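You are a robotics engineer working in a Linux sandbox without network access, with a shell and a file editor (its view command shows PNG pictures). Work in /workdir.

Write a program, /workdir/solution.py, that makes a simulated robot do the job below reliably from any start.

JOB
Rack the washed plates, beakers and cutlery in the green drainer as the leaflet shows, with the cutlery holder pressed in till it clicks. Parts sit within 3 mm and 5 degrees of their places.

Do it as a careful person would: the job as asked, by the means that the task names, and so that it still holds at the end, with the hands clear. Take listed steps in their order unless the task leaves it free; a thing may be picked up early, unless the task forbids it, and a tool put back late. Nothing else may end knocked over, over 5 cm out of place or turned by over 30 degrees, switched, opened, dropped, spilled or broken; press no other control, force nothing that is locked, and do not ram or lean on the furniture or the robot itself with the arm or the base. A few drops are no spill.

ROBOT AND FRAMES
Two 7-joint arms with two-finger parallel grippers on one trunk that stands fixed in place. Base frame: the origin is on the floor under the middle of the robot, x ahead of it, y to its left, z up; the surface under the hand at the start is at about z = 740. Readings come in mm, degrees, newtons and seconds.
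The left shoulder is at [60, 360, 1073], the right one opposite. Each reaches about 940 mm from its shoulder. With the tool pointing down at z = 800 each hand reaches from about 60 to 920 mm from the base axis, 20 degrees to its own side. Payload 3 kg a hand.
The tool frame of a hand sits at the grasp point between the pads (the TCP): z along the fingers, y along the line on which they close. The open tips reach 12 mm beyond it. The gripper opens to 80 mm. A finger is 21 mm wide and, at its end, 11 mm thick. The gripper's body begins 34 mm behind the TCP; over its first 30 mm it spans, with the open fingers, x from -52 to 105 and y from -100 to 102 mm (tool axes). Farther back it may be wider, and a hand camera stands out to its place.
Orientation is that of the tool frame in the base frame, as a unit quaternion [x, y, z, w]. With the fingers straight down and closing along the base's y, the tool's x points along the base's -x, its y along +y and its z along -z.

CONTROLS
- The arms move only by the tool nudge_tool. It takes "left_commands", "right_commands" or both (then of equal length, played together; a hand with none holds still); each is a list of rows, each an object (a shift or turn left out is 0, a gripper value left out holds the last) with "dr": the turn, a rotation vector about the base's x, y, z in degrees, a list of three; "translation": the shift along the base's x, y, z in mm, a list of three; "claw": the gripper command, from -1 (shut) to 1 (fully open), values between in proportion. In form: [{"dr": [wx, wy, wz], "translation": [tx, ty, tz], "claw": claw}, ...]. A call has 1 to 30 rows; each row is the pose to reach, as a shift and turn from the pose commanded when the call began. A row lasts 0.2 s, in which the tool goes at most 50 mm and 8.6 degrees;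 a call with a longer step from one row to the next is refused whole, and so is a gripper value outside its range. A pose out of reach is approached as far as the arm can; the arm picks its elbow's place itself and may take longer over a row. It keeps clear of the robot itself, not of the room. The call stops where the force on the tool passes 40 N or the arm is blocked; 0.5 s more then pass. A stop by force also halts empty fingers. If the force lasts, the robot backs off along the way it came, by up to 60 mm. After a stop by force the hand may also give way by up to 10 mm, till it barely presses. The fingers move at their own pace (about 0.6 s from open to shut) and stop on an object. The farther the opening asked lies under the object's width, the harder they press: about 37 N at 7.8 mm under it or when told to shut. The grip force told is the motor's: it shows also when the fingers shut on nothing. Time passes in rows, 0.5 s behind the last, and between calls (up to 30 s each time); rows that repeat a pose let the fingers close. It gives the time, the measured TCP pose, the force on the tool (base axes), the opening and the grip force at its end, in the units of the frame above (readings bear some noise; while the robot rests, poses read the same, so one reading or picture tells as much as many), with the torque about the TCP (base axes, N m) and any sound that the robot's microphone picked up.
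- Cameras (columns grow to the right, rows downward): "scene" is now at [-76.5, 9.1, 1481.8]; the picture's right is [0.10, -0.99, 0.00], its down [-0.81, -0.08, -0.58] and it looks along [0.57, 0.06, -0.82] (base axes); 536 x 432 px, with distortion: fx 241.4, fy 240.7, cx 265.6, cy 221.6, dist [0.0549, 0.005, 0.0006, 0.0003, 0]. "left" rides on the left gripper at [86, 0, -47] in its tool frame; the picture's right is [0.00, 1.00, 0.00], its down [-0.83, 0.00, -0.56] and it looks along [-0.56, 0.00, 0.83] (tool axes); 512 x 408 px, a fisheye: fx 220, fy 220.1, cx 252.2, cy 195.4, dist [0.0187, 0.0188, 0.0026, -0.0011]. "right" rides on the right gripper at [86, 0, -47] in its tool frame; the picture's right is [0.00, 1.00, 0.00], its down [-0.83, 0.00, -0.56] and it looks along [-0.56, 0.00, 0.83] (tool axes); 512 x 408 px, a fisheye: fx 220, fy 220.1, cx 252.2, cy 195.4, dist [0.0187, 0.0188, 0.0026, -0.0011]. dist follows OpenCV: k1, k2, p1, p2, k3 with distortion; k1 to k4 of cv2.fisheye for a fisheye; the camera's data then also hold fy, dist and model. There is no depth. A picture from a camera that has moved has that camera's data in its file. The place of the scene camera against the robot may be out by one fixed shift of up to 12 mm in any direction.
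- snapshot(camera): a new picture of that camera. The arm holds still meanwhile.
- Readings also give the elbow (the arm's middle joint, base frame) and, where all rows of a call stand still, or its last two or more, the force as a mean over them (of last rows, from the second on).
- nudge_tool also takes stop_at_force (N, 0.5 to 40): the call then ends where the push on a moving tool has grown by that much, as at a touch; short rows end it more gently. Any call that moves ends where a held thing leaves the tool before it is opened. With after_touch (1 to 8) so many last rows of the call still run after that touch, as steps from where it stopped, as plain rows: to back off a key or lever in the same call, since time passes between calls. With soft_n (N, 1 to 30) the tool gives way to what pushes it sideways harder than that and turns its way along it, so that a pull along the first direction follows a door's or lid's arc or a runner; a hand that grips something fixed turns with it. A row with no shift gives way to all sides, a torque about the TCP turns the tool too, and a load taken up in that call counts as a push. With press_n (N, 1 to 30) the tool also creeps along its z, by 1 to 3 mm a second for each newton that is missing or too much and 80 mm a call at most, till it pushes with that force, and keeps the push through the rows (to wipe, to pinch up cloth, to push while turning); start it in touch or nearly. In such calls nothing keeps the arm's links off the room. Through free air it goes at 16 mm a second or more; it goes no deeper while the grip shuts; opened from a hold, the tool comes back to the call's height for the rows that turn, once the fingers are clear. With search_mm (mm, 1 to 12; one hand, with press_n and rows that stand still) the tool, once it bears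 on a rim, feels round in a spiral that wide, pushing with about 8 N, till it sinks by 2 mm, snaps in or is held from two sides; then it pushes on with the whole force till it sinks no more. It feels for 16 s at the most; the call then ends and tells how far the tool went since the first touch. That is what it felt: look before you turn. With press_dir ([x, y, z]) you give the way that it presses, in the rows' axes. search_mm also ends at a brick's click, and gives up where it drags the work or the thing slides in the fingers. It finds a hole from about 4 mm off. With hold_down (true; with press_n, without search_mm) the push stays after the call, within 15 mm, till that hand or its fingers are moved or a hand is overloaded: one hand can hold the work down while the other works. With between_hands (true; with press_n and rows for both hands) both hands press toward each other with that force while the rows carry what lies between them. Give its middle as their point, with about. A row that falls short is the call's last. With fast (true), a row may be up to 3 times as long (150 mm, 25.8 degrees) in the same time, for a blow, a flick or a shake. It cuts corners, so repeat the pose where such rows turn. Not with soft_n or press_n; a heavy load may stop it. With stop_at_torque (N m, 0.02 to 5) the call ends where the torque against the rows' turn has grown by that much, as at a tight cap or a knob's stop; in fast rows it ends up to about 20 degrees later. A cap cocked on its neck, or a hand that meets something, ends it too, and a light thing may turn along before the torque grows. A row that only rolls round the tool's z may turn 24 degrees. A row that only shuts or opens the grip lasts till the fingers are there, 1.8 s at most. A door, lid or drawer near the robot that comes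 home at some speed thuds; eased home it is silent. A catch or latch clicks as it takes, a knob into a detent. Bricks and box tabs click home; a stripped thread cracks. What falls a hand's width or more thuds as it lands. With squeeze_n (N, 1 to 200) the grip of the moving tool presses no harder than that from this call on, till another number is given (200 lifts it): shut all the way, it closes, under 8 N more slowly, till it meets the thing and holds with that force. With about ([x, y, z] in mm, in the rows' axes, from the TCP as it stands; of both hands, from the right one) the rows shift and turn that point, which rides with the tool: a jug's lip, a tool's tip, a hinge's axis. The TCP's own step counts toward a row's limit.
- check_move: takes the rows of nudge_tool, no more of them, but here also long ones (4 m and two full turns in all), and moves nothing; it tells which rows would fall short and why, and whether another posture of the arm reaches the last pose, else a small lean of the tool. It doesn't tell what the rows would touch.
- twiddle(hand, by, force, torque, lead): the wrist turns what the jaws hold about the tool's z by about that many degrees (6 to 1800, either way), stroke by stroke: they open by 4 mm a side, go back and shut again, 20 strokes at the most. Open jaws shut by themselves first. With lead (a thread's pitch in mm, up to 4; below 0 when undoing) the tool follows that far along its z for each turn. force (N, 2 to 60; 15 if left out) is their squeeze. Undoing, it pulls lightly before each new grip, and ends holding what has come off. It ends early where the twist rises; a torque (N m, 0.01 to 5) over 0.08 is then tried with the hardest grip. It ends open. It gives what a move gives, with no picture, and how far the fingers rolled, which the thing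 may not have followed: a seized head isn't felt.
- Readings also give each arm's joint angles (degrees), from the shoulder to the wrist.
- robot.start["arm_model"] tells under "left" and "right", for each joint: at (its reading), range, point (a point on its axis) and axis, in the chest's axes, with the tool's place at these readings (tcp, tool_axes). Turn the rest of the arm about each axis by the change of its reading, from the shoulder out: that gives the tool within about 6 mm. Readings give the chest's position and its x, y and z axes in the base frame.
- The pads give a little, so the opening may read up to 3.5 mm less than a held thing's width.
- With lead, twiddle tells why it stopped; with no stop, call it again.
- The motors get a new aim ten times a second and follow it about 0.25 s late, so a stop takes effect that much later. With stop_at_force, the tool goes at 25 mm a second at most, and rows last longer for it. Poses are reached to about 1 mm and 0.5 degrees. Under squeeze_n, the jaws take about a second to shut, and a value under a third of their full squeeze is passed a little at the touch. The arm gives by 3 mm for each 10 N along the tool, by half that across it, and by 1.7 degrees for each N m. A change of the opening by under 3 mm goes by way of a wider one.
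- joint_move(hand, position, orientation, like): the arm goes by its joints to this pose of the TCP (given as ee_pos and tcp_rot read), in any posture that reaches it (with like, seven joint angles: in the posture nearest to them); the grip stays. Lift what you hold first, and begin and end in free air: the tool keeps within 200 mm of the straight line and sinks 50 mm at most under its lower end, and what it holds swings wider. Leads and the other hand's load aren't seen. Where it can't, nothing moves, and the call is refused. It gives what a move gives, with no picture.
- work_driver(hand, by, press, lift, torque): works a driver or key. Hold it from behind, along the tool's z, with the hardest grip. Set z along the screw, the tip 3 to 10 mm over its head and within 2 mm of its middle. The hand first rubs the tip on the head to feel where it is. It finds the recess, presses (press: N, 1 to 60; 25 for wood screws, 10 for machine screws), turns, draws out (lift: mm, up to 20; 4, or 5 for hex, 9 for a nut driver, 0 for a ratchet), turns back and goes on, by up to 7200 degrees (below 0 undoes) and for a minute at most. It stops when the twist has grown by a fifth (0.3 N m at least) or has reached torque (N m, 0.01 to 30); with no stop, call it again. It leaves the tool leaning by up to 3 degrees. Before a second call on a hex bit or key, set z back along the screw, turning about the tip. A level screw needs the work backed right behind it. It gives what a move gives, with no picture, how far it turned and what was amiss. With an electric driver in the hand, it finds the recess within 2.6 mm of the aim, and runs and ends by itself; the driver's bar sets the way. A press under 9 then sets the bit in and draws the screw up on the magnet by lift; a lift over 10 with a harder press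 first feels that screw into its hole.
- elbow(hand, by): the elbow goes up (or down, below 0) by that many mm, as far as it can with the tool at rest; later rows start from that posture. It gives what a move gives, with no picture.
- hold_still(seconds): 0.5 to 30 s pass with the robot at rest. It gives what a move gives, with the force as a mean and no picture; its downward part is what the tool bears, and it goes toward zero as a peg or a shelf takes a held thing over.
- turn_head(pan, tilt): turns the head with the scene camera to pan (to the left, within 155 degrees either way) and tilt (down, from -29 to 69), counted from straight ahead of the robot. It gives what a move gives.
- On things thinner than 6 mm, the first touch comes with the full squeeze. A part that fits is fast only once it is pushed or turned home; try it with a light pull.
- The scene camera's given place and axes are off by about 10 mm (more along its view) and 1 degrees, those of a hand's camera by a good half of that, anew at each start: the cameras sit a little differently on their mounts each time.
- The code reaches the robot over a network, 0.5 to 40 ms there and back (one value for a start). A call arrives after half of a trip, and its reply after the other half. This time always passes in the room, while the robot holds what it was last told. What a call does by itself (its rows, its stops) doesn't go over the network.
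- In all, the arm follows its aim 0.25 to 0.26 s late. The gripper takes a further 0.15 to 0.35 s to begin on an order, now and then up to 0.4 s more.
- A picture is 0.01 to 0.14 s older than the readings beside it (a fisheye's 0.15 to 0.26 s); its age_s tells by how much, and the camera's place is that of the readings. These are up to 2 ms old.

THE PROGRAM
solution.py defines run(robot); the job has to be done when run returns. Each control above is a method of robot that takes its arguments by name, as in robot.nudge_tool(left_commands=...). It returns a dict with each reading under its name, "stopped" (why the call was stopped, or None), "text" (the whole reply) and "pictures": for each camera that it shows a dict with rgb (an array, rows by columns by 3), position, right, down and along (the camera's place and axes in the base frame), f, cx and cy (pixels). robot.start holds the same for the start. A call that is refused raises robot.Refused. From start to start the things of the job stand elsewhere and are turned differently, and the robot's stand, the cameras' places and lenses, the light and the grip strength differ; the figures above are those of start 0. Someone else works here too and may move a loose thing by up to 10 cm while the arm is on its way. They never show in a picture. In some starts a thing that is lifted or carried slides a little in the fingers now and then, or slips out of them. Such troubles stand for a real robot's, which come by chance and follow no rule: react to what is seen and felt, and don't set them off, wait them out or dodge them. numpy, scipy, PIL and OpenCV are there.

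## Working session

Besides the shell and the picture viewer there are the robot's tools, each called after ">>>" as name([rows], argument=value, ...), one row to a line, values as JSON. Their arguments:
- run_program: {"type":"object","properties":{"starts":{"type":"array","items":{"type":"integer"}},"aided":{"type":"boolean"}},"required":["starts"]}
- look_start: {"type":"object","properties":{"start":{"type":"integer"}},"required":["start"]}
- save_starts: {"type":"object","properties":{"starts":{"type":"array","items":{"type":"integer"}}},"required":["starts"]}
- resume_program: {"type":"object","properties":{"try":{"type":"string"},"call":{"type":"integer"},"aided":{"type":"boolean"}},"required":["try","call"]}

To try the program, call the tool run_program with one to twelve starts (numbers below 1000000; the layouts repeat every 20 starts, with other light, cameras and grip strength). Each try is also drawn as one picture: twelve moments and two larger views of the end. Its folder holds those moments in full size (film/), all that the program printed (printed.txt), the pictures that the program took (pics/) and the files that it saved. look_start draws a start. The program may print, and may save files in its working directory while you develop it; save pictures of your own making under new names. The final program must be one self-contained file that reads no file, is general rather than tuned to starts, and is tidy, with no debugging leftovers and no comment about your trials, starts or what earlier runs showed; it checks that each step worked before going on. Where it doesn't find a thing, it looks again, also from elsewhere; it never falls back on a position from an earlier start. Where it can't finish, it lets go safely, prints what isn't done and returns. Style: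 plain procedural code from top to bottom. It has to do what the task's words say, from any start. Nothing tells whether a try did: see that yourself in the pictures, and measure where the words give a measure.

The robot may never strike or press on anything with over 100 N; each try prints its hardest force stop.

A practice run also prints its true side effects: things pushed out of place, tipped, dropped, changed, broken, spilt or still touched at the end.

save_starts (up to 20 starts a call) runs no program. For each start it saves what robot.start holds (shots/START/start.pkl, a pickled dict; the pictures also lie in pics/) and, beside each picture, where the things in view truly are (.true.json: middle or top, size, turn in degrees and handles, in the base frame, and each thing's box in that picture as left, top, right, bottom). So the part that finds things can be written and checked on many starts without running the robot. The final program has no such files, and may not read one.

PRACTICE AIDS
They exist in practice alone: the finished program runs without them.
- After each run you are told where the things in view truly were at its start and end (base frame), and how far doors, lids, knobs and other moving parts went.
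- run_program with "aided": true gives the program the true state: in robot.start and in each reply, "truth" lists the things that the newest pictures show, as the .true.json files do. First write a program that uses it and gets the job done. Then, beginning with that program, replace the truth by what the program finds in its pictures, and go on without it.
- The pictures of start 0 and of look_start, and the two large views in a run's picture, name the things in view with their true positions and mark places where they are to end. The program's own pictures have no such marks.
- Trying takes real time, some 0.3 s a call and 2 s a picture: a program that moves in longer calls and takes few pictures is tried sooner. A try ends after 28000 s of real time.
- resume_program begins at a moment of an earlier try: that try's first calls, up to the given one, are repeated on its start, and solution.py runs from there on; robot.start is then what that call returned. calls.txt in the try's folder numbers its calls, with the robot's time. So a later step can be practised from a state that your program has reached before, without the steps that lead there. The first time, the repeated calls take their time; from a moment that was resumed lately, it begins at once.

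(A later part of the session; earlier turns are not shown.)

View /workdir/dev/v/all0.png

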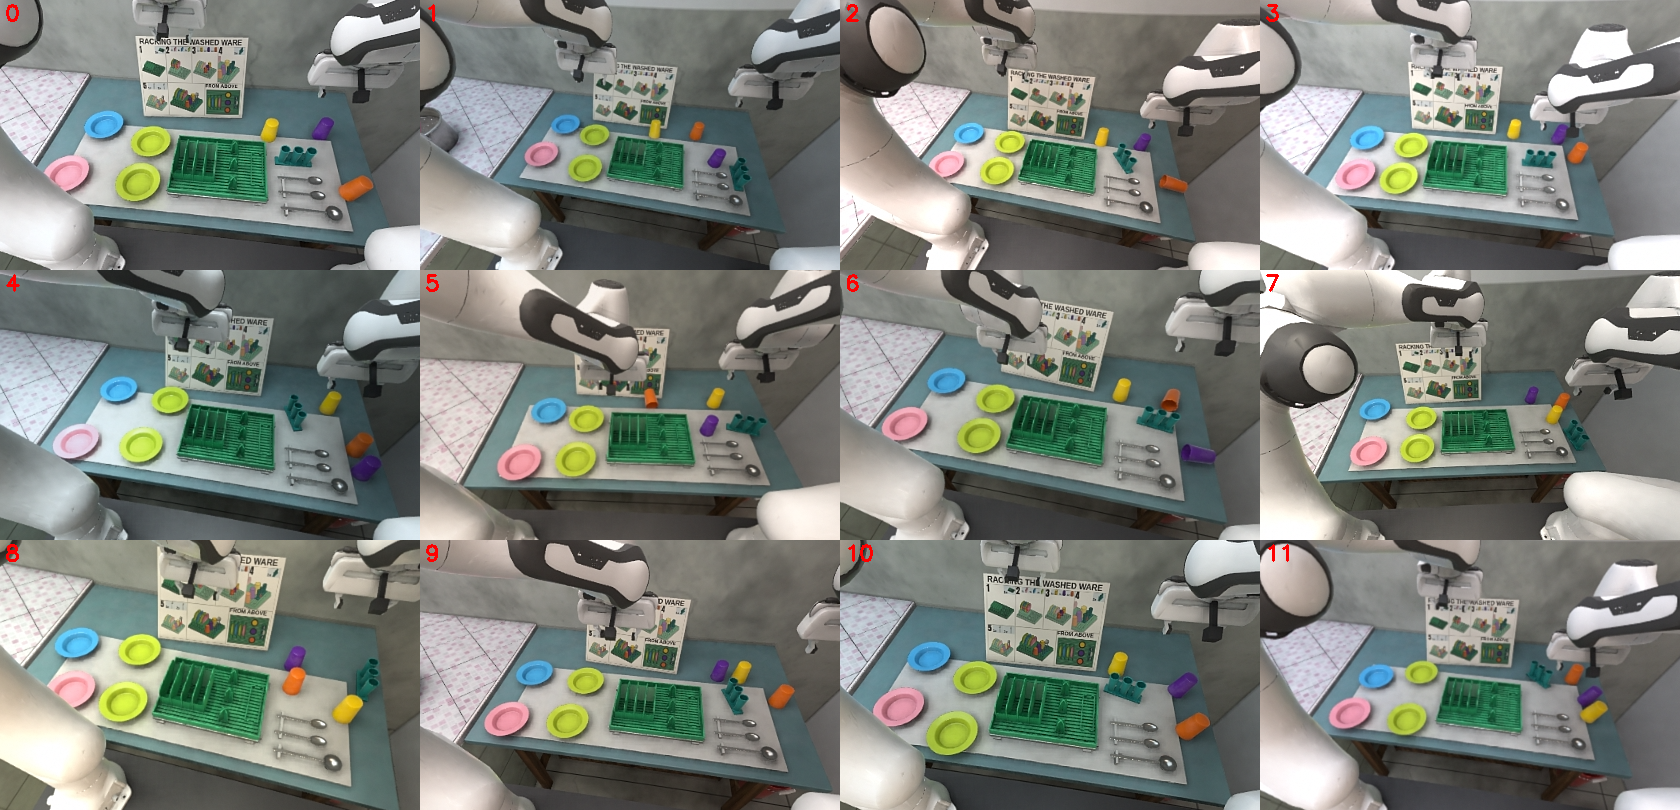

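View /workdir/dev/v/all1.png

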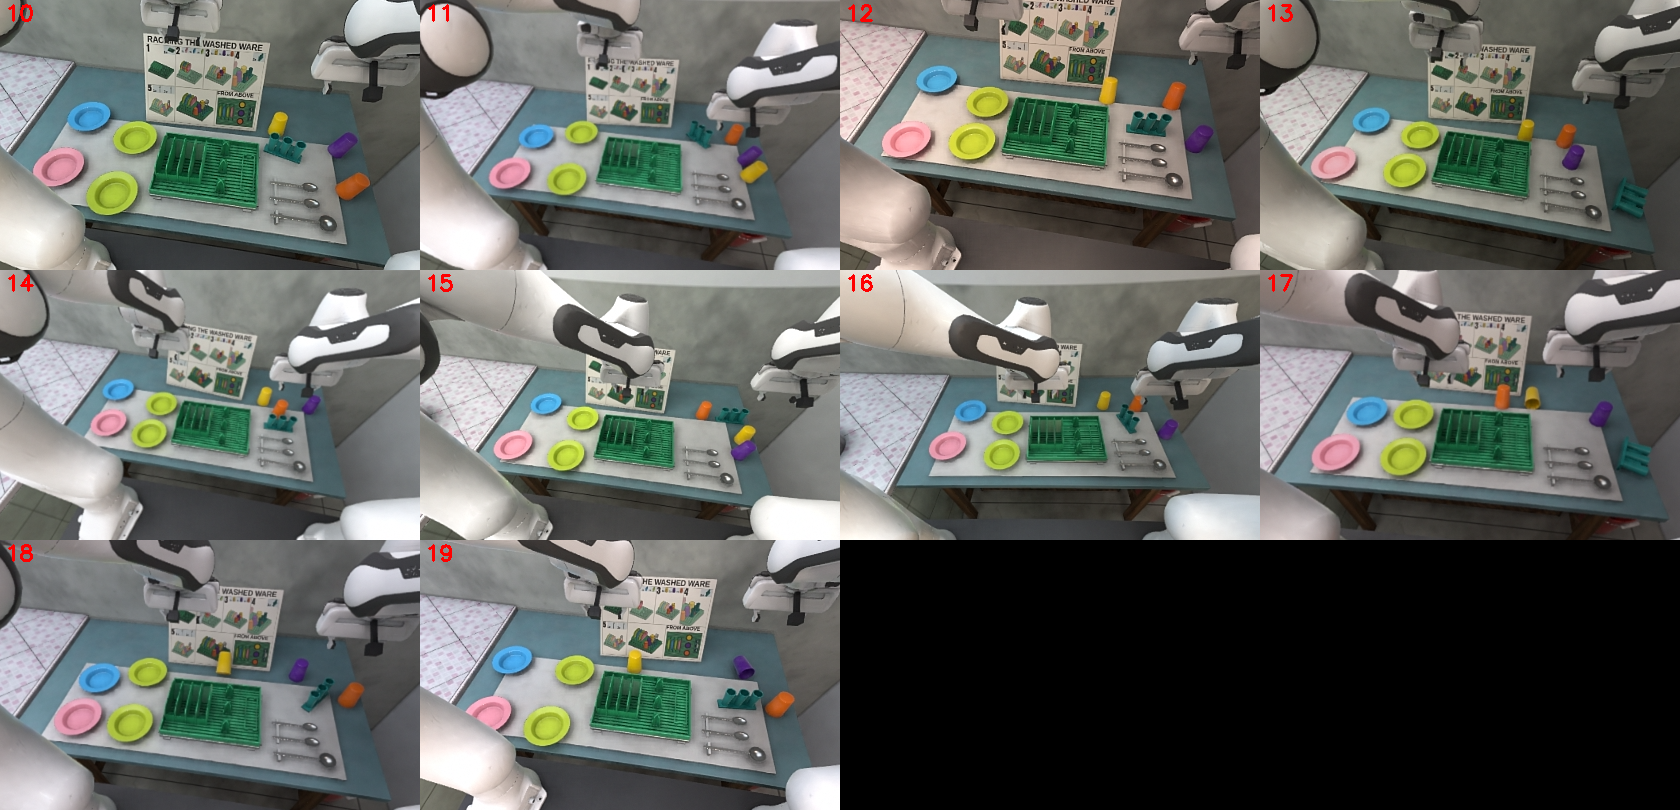

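```bash
cd /workdir; cat > dev/lib0.py <<'EOF'
import numpy as np, cv2, pickle
from scipy.spatial.transform import Rotation as Rot
S = {}
DOWN = np.diag([-1.0, 1.0, -1.0])
def rot(axis, deg):
    a = np.array({'x':[1,0,0],'y':[0,1,0],'z':[0,0,1]}[axis] if isinstance(axis,str) else axis, float)
    return Rot.from_rotvec(a/np.linalg.norm(a)*np.radians(deg)).as_matrix()
def note(r):
    S['r'] = r
    return r
def pose(h):
    r = S['r']
    return np.array(r[h+'_ee_pos'], float), Rot.from_quat(r[h+'_tcp_rot']).as_matrix()
def move(h, p, R=None, claw=None, step=45, turn=8, hold=0, **kw):
    robot = S['robot']
    for _ in range(6):
        p0, R0 = pose(h)
        d = np.array(p, float) - p0
        w = np.zeros(3) if R is None else Rot.from_matrix(R @ R0.T).as_rotvec(degrees=True)
        n = max(1, int(np.ceil(max(np.linalg.norm(d)/step, np.linalg.norm(w)/turn))))
        rows = [{'translation': list(d*i/n), 'dr': list(w*i/n)} for i in range(1, min(n, 30-hold)+1)]
        rows += [dict(rows[-1]) for _ in range(hold)]
        if claw is not None:
            for row in rows: row['claw'] = claw
        r = note(robot.nudge_tool(**{h+'_commands': rows}, **kw))
        if r['stopped']: print('STOP', r['stopped'])
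        if r['stopped'] or n <= 30-hold: break
    return r
CAM_P = np.array([86,0,-47.])
CAM_R = np.array([[0,1,0],[-.8272,0,-.562],[-.562,0,.8272]]).T
def cam_to(h, c, R, **kw):
    return move(h, np.array(c,float) - R@CAM_P, R, **kw)
SHOTS = []
def shot(c, tag=''):
    r = note(S['robot'].snapshot(camera=c))
    pic = r['pictures'][c]
    SHOTS.append(dict(pic, tag=tag, cam=c, truth=r.get('truth'), rd={k:v for k,v in r.items() if k not in ('pictures','truth')}))
    return pic
def dump():
    pickle.dump(SHOTS, open('shots.pkl','wb'))
EOF
cat > dev/t1.py <<'EOF'
def run(robot):
    S['robot']=robot; note(robot.start)
    print(robot.start.keys())
    print(robot.start.get('truth'))
    # leaflet of start 0
    c = np.array([761,165,873.]); yaw=4
    Z = rot('z',yaw)
    R = Z@rot('y',-29)@DOWN
    fwd = Z@np.array([np.cos(np.radians(27)),0,-np.sin(np.radians(27))]); up = Z@np.array([np.sin(np.radians(27)),0,np.cos(np.radians(27))]); left=Z@np.array([0,1.,0])
    f0 = c - Z@np.array([30,0,0.])
    r=move('left',[520,196,1094]); print(r['text']); print(r.keys(), r['pictures'].keys())
    cam_to('left', f0-260*fwd+20*up, R); print(shot('left','all').keys()); print(S['r']['text'])
    for u,l in [(60,150),(60,50),(60,-50),(60,-150),(-30,-140),(-30,0),(-30,140)]:
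        r=cam_to('left', f0-150*fwd+u*up+l*left, R); shot('left',f'{u}_{l}'); print(r['left_ee_pos'])
    move('left',[500,300,1050],DOWN)
    dump()
EOF
cat dev/lib0.py dev/t1.py > solution.py
```

```text
(no output)
```

>>> run_program(starts=[0], aided=true)

```text
start 0: the program crashed; ended at 3 s after 3 calls; force stops 0; side effects: none; picture: runs/003_start0/film.png
truly, at the start (base frame, mm): small plate middle [315.0, 295.0, 763.0], turned -90.0 degrees; small plate middle [561.0, 502.0, 763.0], turned 109.0 degrees; small plate middle [495.0, 295.0, 763.0], turned -90.0 degrees; small plate middle [322.0, 549.0, 763.0], turned -2.0 degrees; beaker middle [358.0, -415.0, 787.0], turned 136.0 degrees; beaker middle [615.0, -359.0, 781.0], turned 126.0 degrees; beaker middle [581.0, -156.0, 791.0], turned 21.0 degrees; rice spoon middle [390.0, -255.0, 755.0], turned 27.0 degrees; rice spoon middle [333.0, -255.0, 755.0], turned 27.0 degrees; small ladle middle [270.0, -273.0, 761.0], turned 101.0 degrees; cutlery holder middle [465.0, -240.0, 788.0], turned -179.0 degrees; drainer leaflet middle [761.0, 165.0, 873.0], turned -86.0 degrees; dish drainer middle [405.0, 25.0, 794.0], turned -90.0 degrees; long draining board middle [405.0, 90.0, 754.0], turned -90.0 degrees
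truly, at the end (base frame, mm): small plate middle [315.0, 295.0, 763.0], turned -90.0 degrees; small plate middle [561.0, 502.0, 763.0], turned 109.0 degrees; small plate middle [495.0, 295.0, 763.0], turned -90.0 degrees; small plate middle [322.0, 549.0, 763.0], turned -2.0 degrees; beaker middle [358.0, -415.0, 787.0], turned 136.0 degrees; beaker middle [615.0, -359.0, 781.0], turned 126.0 degrees; beaker middle [581.0, -156.0, 791.0], turned 21.0 degrees; rice spoon middle [390.0, -255.0, 755.0], turned 27.0 degrees; rice spoon middle [333.0, -255.0, 755.0], turned 27.0 degrees; small ladle middle [270.0, -273.0, 761.0], turned 101.0 degrees; cutlery holder middle [465.0, -240.0, 788.0], turned -179.0 degrees; drainer leaflet middle [761.0, 165.0, 873.0], turned -86.0 degrees; dish drainer middle [405.0, 25.0, 794.0], turned -90.0 degrees; long draining board middle [405.0, 90.0, 754.0], turned -90.0 degrees
0], 'size': [420.0, 193.0, 265.0], 'yaw': -86.0, 'tilt': 0, 'foot_top_z': [740.0, 1005.0]}, {'name': 'dish drainer', 'centre': [405.0, 25.0, 794.0], 'size': [330.0, 240.0, 88.0], 'yaw': -90.0, 'tilt': 0, 'foot_top_z': [750.0, 838.0]}, {'name': 'long draining board', 'centre': [405.0, 90.0, 754.0], 'size': [970.0, 360.0, 29.0], 'yaw': -90.0, 'tilt': 0, 'foot_top_z': [740.0, 769.0]}]
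clock: 1.2
left_ee_pos: [520.5, 197.1, 1092.6]
left_tcp_rot: [0.0, 1.0, 0.0, 0.002]
left_force: [0.2, 0.7, -0.7]
left_wrist_torque: [0.04, 0.05, 0.03]
left_grip_width: 79.6
left_grip_force: 0.0
left_joint angles: [12.0, -11.3, 7.1, 128.0, 1.5, 63.0, 18.3]
left_elbow: [75.4, 348.1, 1401.5]
right_ee_pos: [512.2, -294.4, 1027.1]
right_tcp_rot: [0.0, 1.0, 0.0, -0.001]
right_force: [1.7, -0.1, 0.1]
right_wrist_torque: [0.03, 0.05, 0.0]
right_grip_width: 80.0
right_grip_force: 0.1
right_joint angles: [3.5, -12.5, 4.6, 139.4, 1.3, 53.1, 7.3]
right_elbow: [71.1, -351.6, 1399.9]
left joints allow a turn about the tool's z of: [230.0, -100.0]
chest position: [0.3, -0.1, 1073.3]
chest axes: [[1.0, 0.0001, -0.0004], [-0.0001, 1.0, 0.0001], [0.0004, -0.0001, 1.0]]
head pan, tilt: [6.0, 54.8]
dict_keys(['stopped', 'text', 'clock', 'left_ee_pos', 'left_tcp_rot', 'left_force', 'left_wrist_torque', 'left_grip_width', 'left_grip_force', 'left_joint angles', 'left_elbow', 'right_ee_pos', 'right_tcp_rot', 'right_force', 'right_wrist_torque', 'right_grip_width', 'right_grip_force', 'right_joint angles', 'right_elbow', "left joints allow a turn about the tool's z of", 'chest position', 'chest axes', 'head pan, tilt', 'truth', 'pictures']) dict_keys([])
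dict_keys(['position', 'right', 'down', 'along', 'f', 'cx', 'cy', 'fy', 'dist', 'model', 'age_s', 'rgb'])
taken
Traceback (most recent call last):
  File "solution.py", line 54, in run
    r=cam_to('left', f0-150*fwd+u*up+l*left, R); shot('left',f'{u}_{l}'); print(r['left_ee_pos'])
  File "solution.py", line 32, in cam_to
    return move(h, np.array(c,float) - R@CAM_P, R, **kw)
  File "solution.py", line 17, in move
    p0, R0 = pose(h)
             ~~~~^^^
  File "solution.py", line 13, in pose
    return np.array(r[h+'_ee_pos'], float), Rot.from_quat(r[h+'_tcp_rot']).as_matrix()
                    ~^^^^^^^^^^^^^
KeyError: 'left_ee_pos'
```

```bash
cd /workdir; python3 - <<'EOF'
s=open('dev/lib0.py').read()
s=s.replace("    S['r'] = r\n","    S.setdefault('r',{}).update(r)\n")
s=s.replace("rd={k:v for k,v in r.items()","rd={k:v for k,v in S['r'].items()")
open('dev/lib0.py','w').write(s)
EOF
cat > dev/t1.py <<'EOF'
def run(robot):
    S['robot']=robot; note(robot.start)
    c = np.array([761,165,873.]); yaw=4
    Z = rot('z',yaw)
    R = Z@rot('y',-29)@DOWN
    fwd = Z@np.array([np.cos(np.radians(27)),0,-np.sin(np.radians(27))]); up = Z@np.array([np.sin(np.radians(27)),0,np.cos(np.radians(27))]); left=Z@np.array([0,1.,0])
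    f0 = c - Z@np.array([30,0,0.])
    r=move('left',[520,196,1094])
    cam_to('left', f0-260*fwd+20*up, R, hold=2); shot('left','all')
    for u,l in [(60,150),(60,50),(60,-50),(60,-150),(-20,-140),(-20,0),(-20,140)]:
        r=cam_to('left', f0-150*fwd+u*up+l*left, R, hold=2); shot('left',f'{u}_{l}')
    move('left',[500,400,1050],DOWN)
    # right hand: camera straight down
    R = rot('y',34)@DOWN
    for p in [(405,25,1050),(405,100,980),(405,-20,960),(405,-100,940),(340,-255,950),(465,-240,960)]:
        r=cam_to('right', p, R, hold=2); shot('right',str(p)); print(r['right_ee_pos'], r['right_joint angles'])
    move('right',[400,-300,1050],DOWN)
    dump()
EOF
cat dev/lib0.py dev/t1.py > solution.py
```

```text
(no output)
```

>>> run_program(starts=[0], aided=true)

```text
start 0: the program ran to its end; ended at 28 s after 31 calls; force stops 0; side effects: none; picture: runs/004_start0/film.png
truly, at the start (base frame, mm): small plate middle [315.0, 295.0, 763.0], turned -90.0 degrees; small plate middle [561.0, 502.0, 763.0], turned 109.0 degrees; small plate middle [495.0, 295.0, 763.0], turned -90.0 degrees; small plate middle [322.0, 549.0, 763.0], turned -2.0 degrees; beaker middle [358.0, -415.0, 787.0], turned 136.0 degrees; beaker middle [615.0, -359.0, 781.0], turned 126.0 degrees; beaker middle [581.0, -156.0, 791.0], turned 21.0 degrees; rice spoon middle [390.0, -255.0, 755.0], turned 27.0 degrees; rice spoon middle [333.0, -255.0, 755.0], turned 27.0 degrees; small ladle middle [270.0, -273.0, 761.0], turned 101.0 degrees; cutlery holder middle [465.0, -240.0, 788.0], turned -179.0 degrees; drainer leaflet middle [761.0, 165.0, 873.0], turned -86.0 degrees; dish drainer middle [405.0, 25.0, 794.0], turned -90.0 degrees; long draining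 board middle [405.0, 90.0, 754.0], turned -90.0 degrees
truly, at the end (base frame, mm): small plate middle [315.0, 295.0, 763.0], turned -90.0 degrees; small plate middle [561.0, 502.0, 763.0], turned 109.0 degrees; small plate middle [495.0, 295.0, 763.0], turned -90.0 degrees; small plate middle [322.0, 549.0, 763.0], turned -2.0 degrees; beaker middle [358.0, -415.0, 787.0], turned 136.0 degrees; beaker middle [615.0, -359.0, 781.0], turned 126.0 degrees; beaker middle [581.0, -156.0, 791.0], turned 21.0 degrees; rice spoon middle [390.0, -255.0, 755.0], turned 27.0 degrees; rice spoon middle [333.0, -255.0, 755.0], turned 27.0 degrees; small ladle middle [270.0, -273.0, 761.0], turned 101.0 degrees; cutlery holder middle [465.0, -240.0, 788.0], turned -179.0 degrees; drainer leaflet middle [761.0, 165.0, 873.0], turned -86.0 degrees; dish drainer middle [405.0, 25.0, 794.0], turned -90.0 degrees; long draining board middle [405.0, 90.0, 754.0], turned -90.0 degrees
[447.1, 25.9, 962.5] [20.0, 23.6, 20.1, 103.7, 13.5, 81.0, 35.2]
[451.7, 98.1, 893.4] [26.1, 37.9, 20.2, 92.6, 11.3, 76.4, 40.0]
[450.1, -19.3, 872.5] [18.1, 27.8, 18.0, 111.6, 11.8, 70.2, 29.3]
[450.5, -100.2, 854.6] [13.2, 23.7, 15.3, 120.6, 10.6, 67.0, 22.1]
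[384.1, -254.1, 863.6] [4.6, 6.9, 9.6, 143.7, 7.7, 63.1, 8.7]
[508.9, -241.2, 871.7] [4.5, 22.1, 8.0, 118.5, 4.5, 72.7, 10.4]
```

```bash
cd /workdir; ls runs/004_start0 runs/004_start0/pics; cat runs/004_start0/calls.txt | cut -c1-200 | head -8; cat > dev/show.py <<'EOF'
import sys, pickle, numpy as np, cv2
def tile(ims, cols):
    ims=list(ims)
    while len(ims)%cols: ims.append(np.zeros_like(ims[0]))
    return np.vstack([np.hstack(ims[i:i+cols]) for i in range(0,len(ims),cols)])
if __name__=='__main__':
    sh=pickle.load(open(sys.argv[1]+'/shots.pkl','rb'))
    idx=[int(x) for x in sys.argv[2].split(',')] if sys.argv[2]!='all' else range(len(sh)); sc=float(sys.argv[3]); cols=int(sys.argv[4]); flip=len(sys.argv)>5
    ims=[]
    for i in idx:
        im=sh[i]['rgb']
        if flip: im=im[::-1,::-1]
        im=cv2.resize(im,(int(512*sc),int(408*sc)),interpolation=cv2.INTER_CUBIC)
        cv2.putText(im,f"{i} {sh[i]['tag']}",(5,18),0,0.55,(255,255,0),2)
        ims.append(im)
    cv2.imwrite('dev/v/s.png',tile(ims,cols)[:,:,::-1])
EOF
python3 dev/show.py runs/004_start0 0 3 1 f
```

```text
runs/004_start0:
calls.txt
film
film.png
pics
printed.txt
shots.pkl
solution.py

runs/004_start0/pics:
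000_left.json
000_left.png
000_right.json
000_right.png
000_scene.json
000_scene.png
003_left.json
003_left.png
005_left.json
005_left.png
008_left.json
008_left.png
010_left.json
010_left.png
012_left.json
012_left.png
014_left.json
014_left.png
017_left.json
017_left.png
019_left.json
019_left.png
023_right.json
023_right.png
025_right.json
025_right.png
027_right.json
027_right.png
029_right.json
029_right.png
032_right.json
032_right.png
034_right.json
034_right.png
1 1.2 s nudge_tool
2 2.9 s nudge_tool
3 3.0 s snapshot
4 4.9 s nudge_tool
5 5.0 s snapshot
6 6.5 s nudge_tool
7 6.5 s snapshot
8 8.1 s nudge_tool
```

View /workdir/dev/v/s.png

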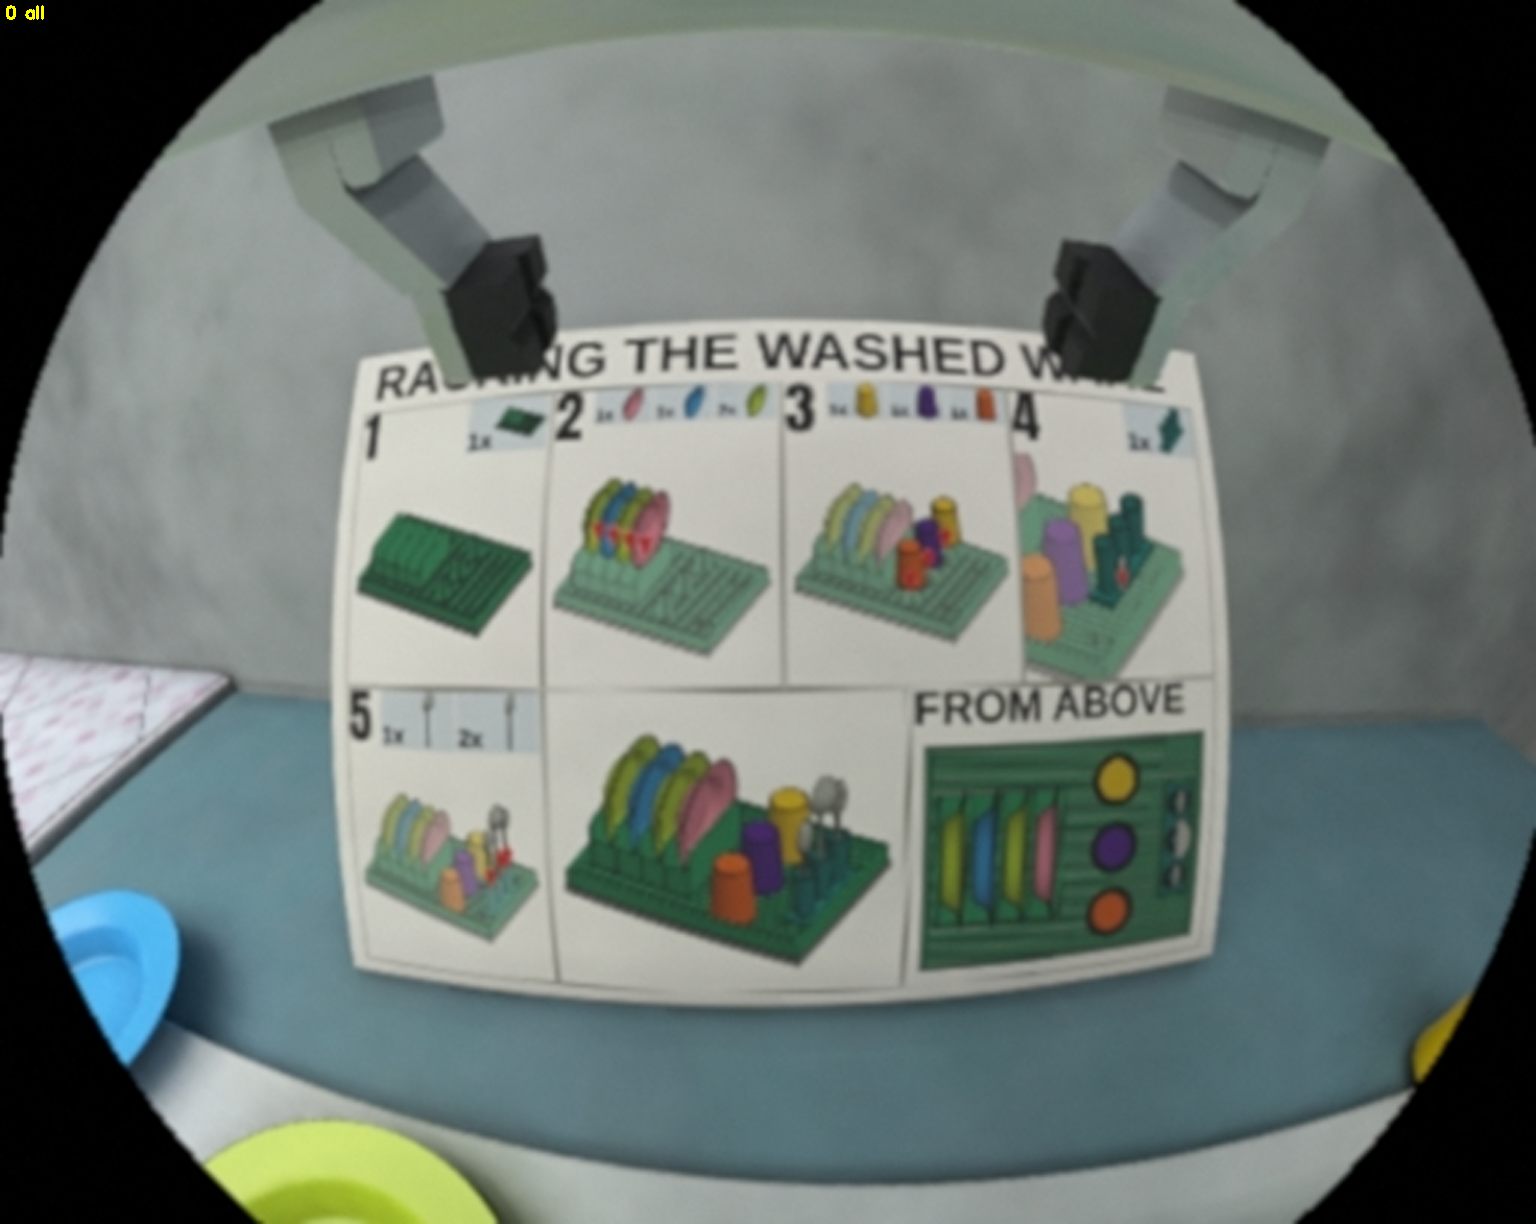

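```bash
cd /workdir; python3 - <<'EOF'
import pickle, numpy as np, cv2, sys
sys.path.insert(0,'dev')
from show import tile
sh=pickle.load(open('runs/004_start0/shots.pkl','rb'))
ims=[cv2.resize(sh[i]['rgb'][::-1,::-1][90:390,80:440],None,fx=2.3,fy=2.3,interpolation=cv2.INTER_CUBIC) for i in (2,4,5,6)]
cv2.imwrite('dev/v/s.png',tile(ims,2)[:,:,::-1])
EOF
```

```text
(no output)
```

View /workdir/dev/v/s.png

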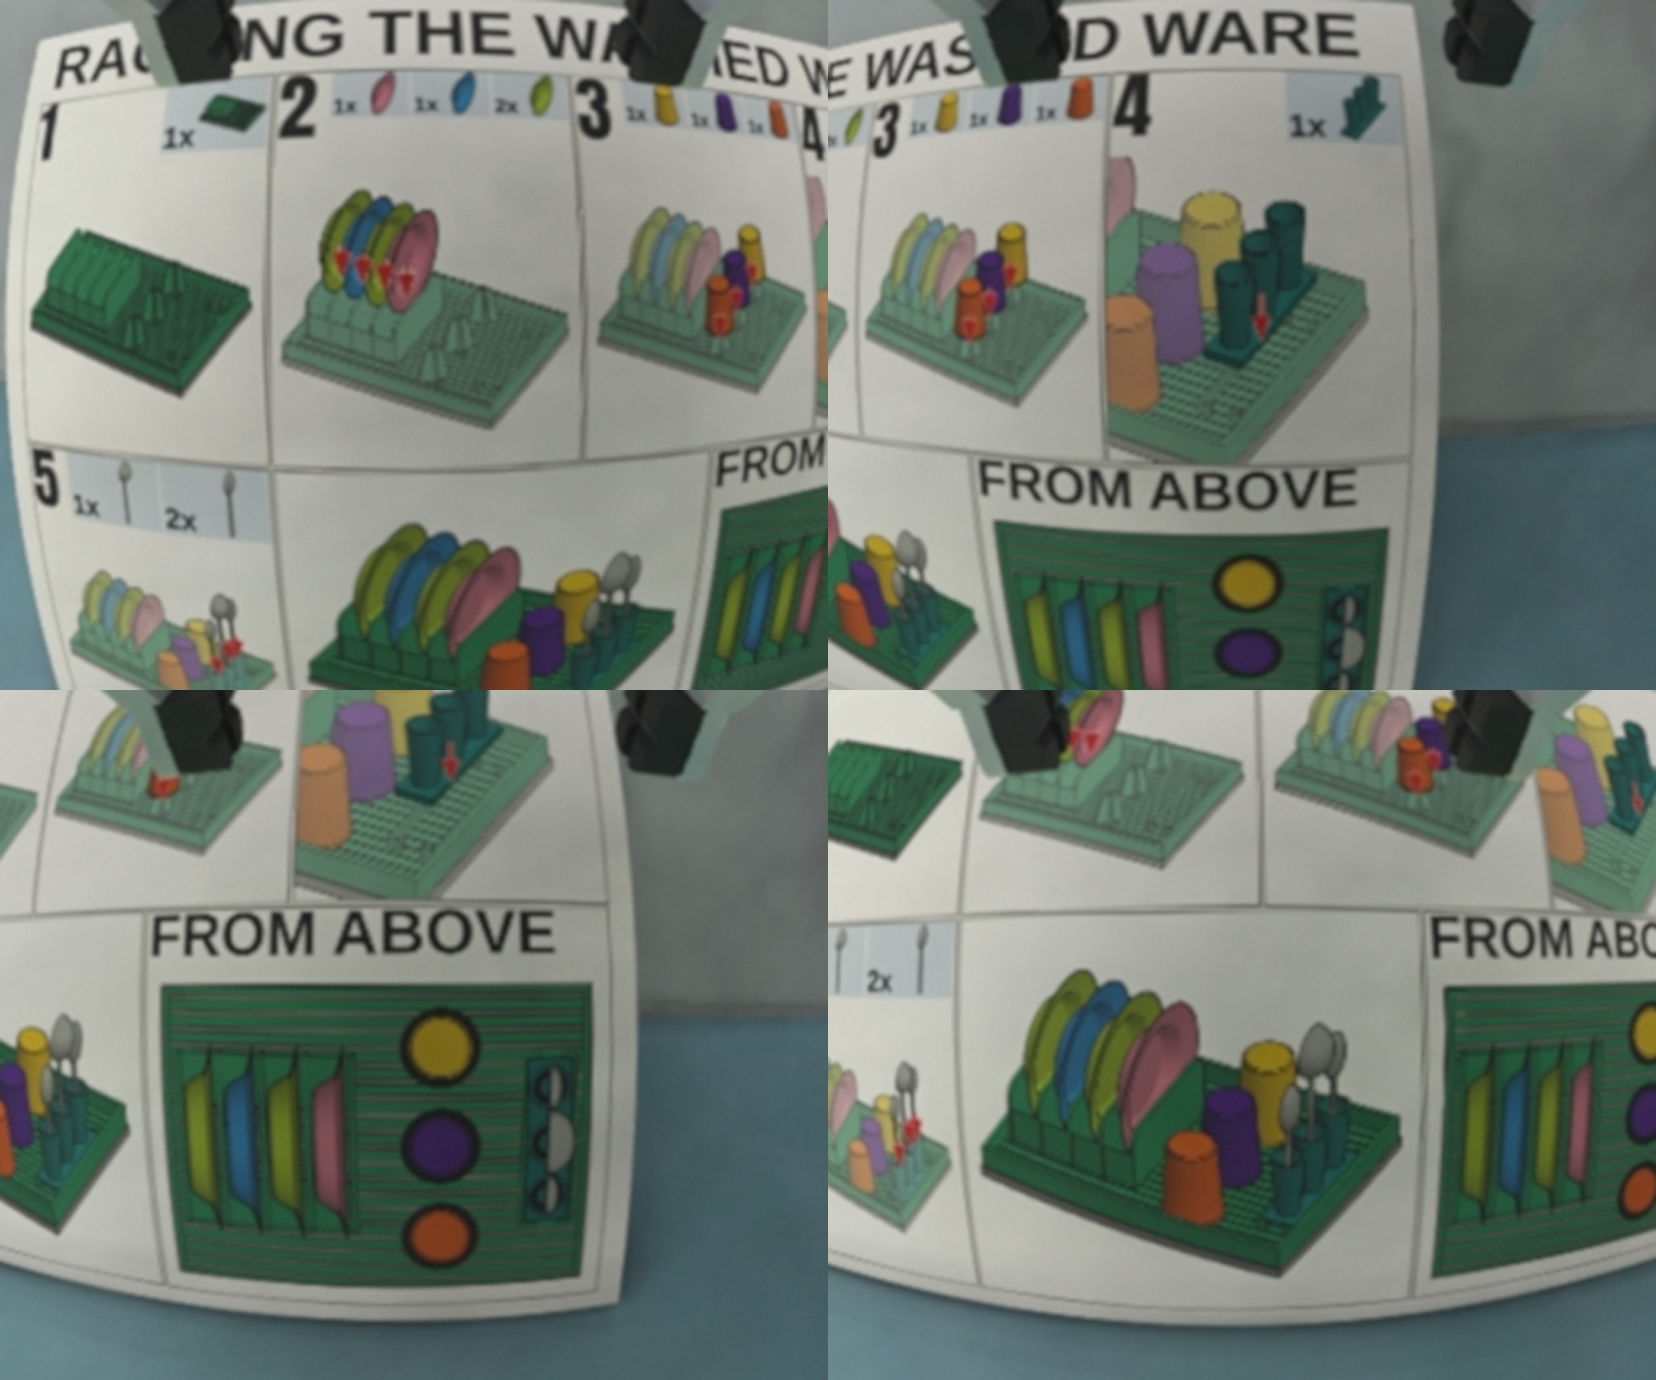

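```bash
cd /workdir; python3 dev/show.py runs/004_start0 8,9,10,11,12,13 1.6 2 f
```

```text
(no output)
```

View /workdir/dev/v/s.png

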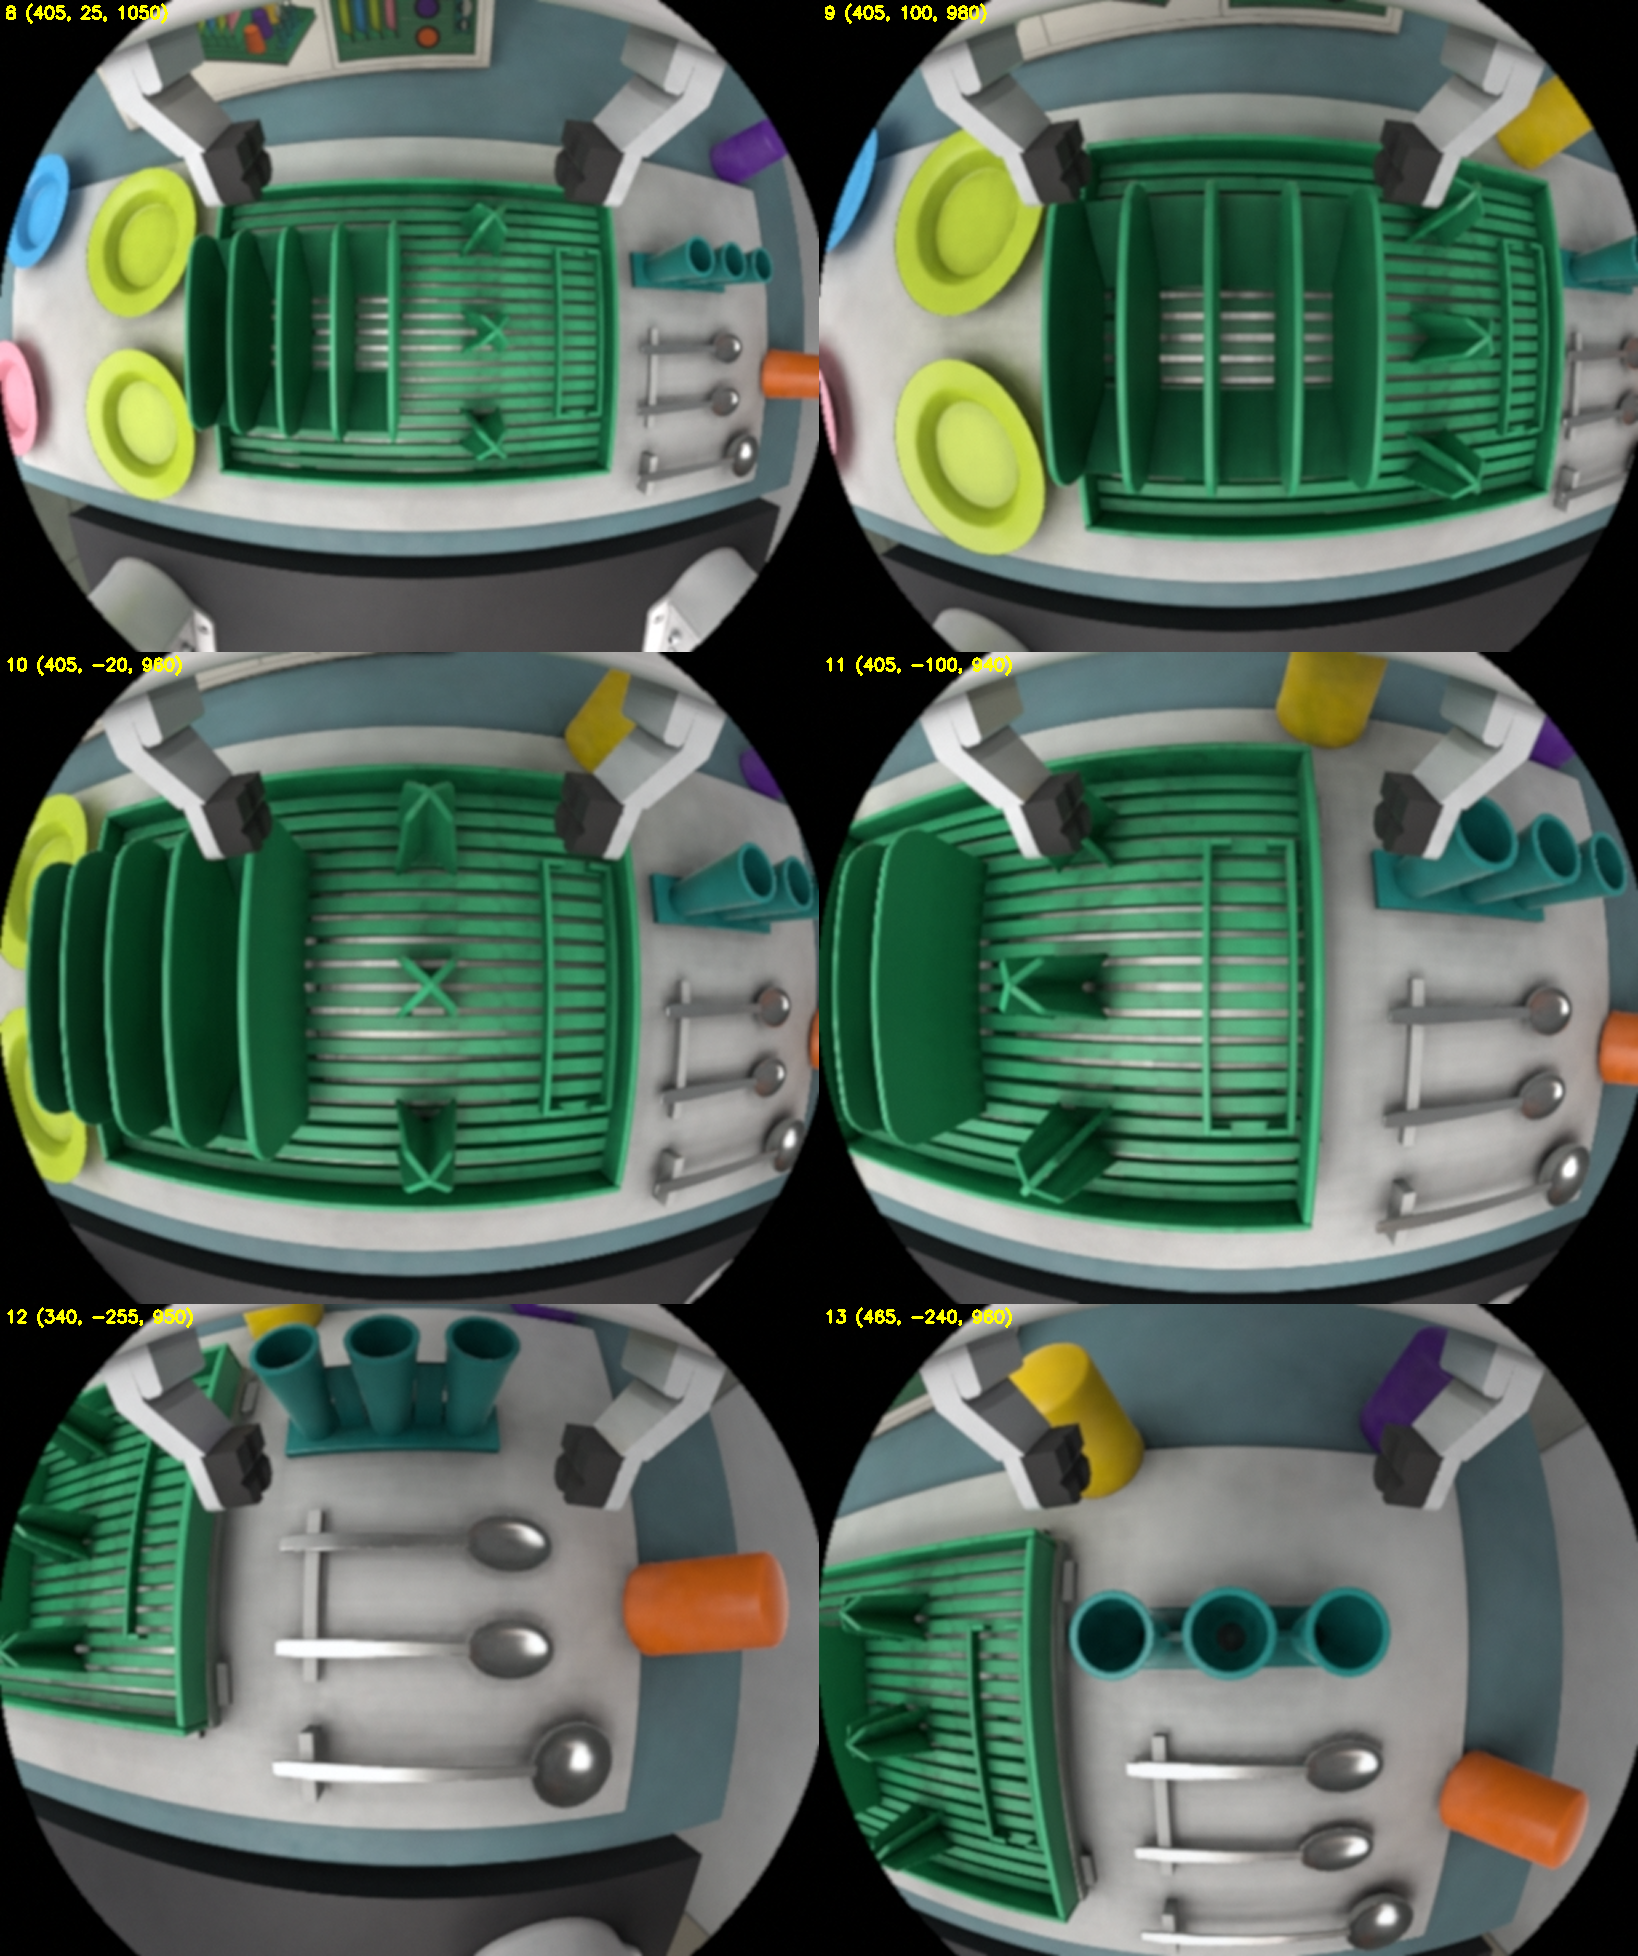

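View /workdir/runs/004_start0/film.png

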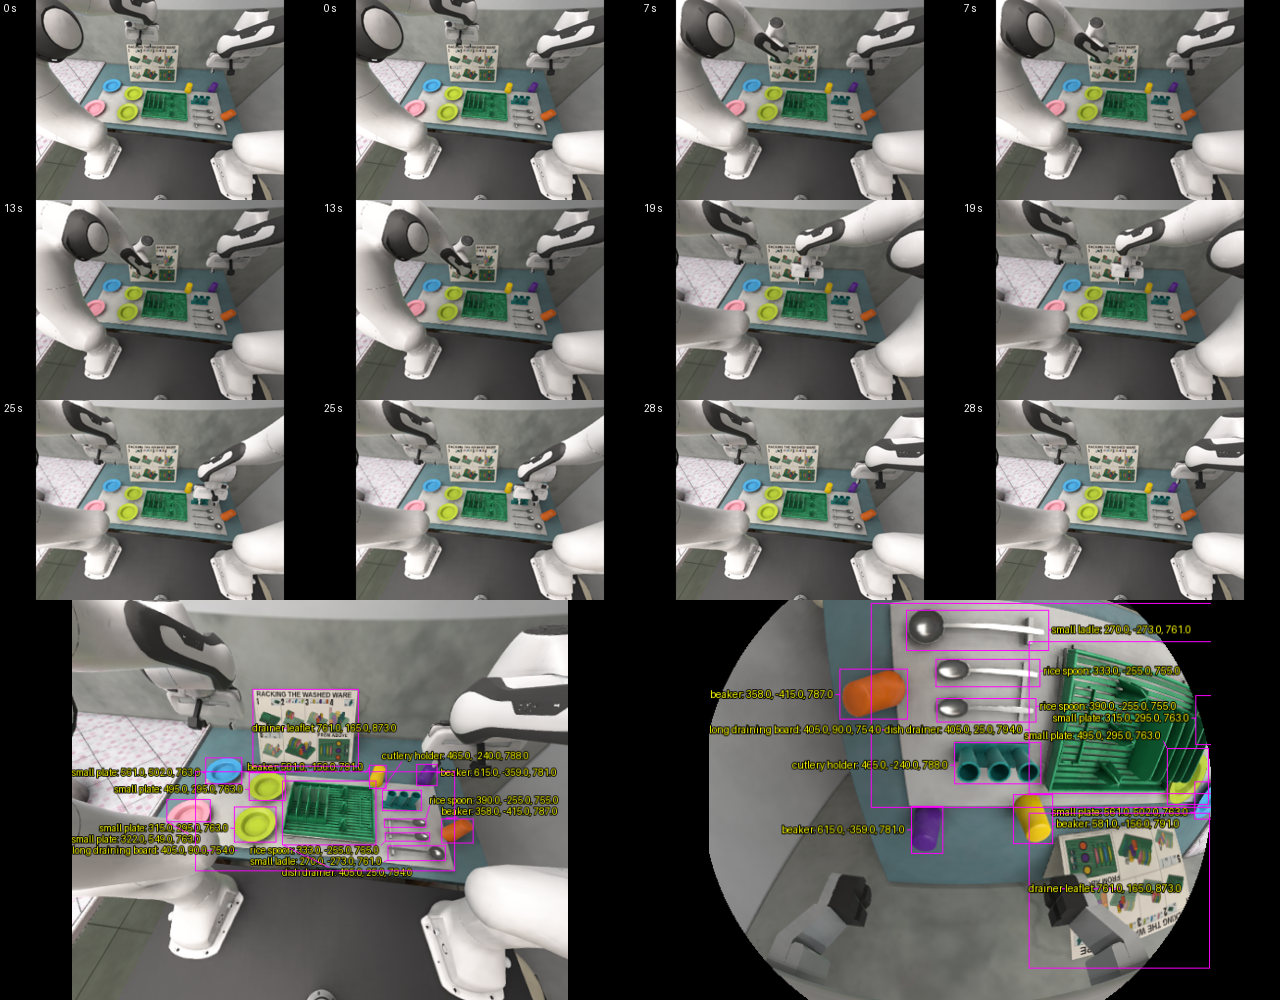

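```bash
cd /workdir; cat >> dev/lib0.py <<'EOF'
def frame(z, x):
    z=np.array(z,float); z/=np.linalg.norm(z); x=np.array(x,float); x-=z*(x@z); x/=np.linalg.norm(x)
    return np.array([x,np.cross(z,x),z]).T
def claw_of(w): return float(np.clip(w/40-1,-1,1))
def grip(h,w,n=1,**kw):
    return note(S['robot'].nudge_tool(**{h+'_commands':[{'claw':claw_of(w)}]*n},**kw))
def tr(name, near=None):
    t=[x for x in S['r'].get('truth',[]) if x['name']==name]
    if near is not None: t=sorted(t,key=lambda x:np.linalg.norm(np.array(x['centre'][:2])-np.array(near[:2])))[:1]
    return [(x['centre'],x['tilt'],x['yaw'],x['foot_top_z']) for x in t]
def st(h,tag=''):
    r=S['r']; print(tag, h, r[h+'_ee_pos'], 'F',r[h+'_force'],'T',r[h+'_wrist_torque'],'w',r[h+'_grip_width'],'g',r[h+'_grip_force'], r['stopped'] or '', [l for l in r['text'].split('\n') if 'sound' in l.lower() or 'heard' in l.lower()] or '')
EOF
cat > dev/t2.py <<'EOF'
def run(robot):
    S['robot']=robot; note(robot.start)
    # observer: right hand in front of the drainer looking to +y
    move('left',[315,354,950],DOWN,claw=claw_of(44))
    Ro = frame([0,np.cos(np.radians(45)),-np.sin(np.radians(45))],[0,-1,0])
    move('right',[400,-200,1000],Ro)
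    Rz = rot('z',0)
    # observer from the robot side looking +x
    Ro = frame([0.5,0.55,-0.68],[-0.7,-0.7,0])
    r=cam_to('right',[190,170,830],Ro,hold=2); st('right'); print(r['right_joint angles'])
    shot('right','plate')
    move('left',[315,354,800],DOWN,hold=2); move('left',[315,354,800],DOWN,hold=1); st('left')
    shot('left','above')
    move('left',[315,354,760],DOWN,stop_at_force=3,step=5); st('left','touch')
    p,_=pose('left'); move('left',p+[0,0,2],DOWN,hold=2); st('left')
    shot('left','down'); shot('right','down')
    grip('left',0,squeeze_n=15); st('left','shut')
    shot('left','shut'); shot('right','shut'); print(tr('small plate',p))
    for dz in (10,25,50,90,150):
        move('left',p+[0,0,dz],DOWN,step=8,hold=2); st('left',dz)
        shot('left',f'up{dz}'); print(tr('small plate',p+[0,-50,0]))
    shot('right','up')
    grip('left',0,squeeze_n=200); st('left','hard')
    shot('left',f'hard'); print(tr('small plate',p+[0,-50,0])); shot('right','hard')
    print(S['r']['text'])
    dump()
EOF
cat dev/lib0.py dev/t2.py > solution.py
cat > dev/last.sh <<'EOF'
#!/bin/bash
d=$(ls -d /workdir/runs/* | tail -1); echo $d; cat $d/printed.txt
EOF
chmod +x dev/last.sh
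```

```text
(no output)
```

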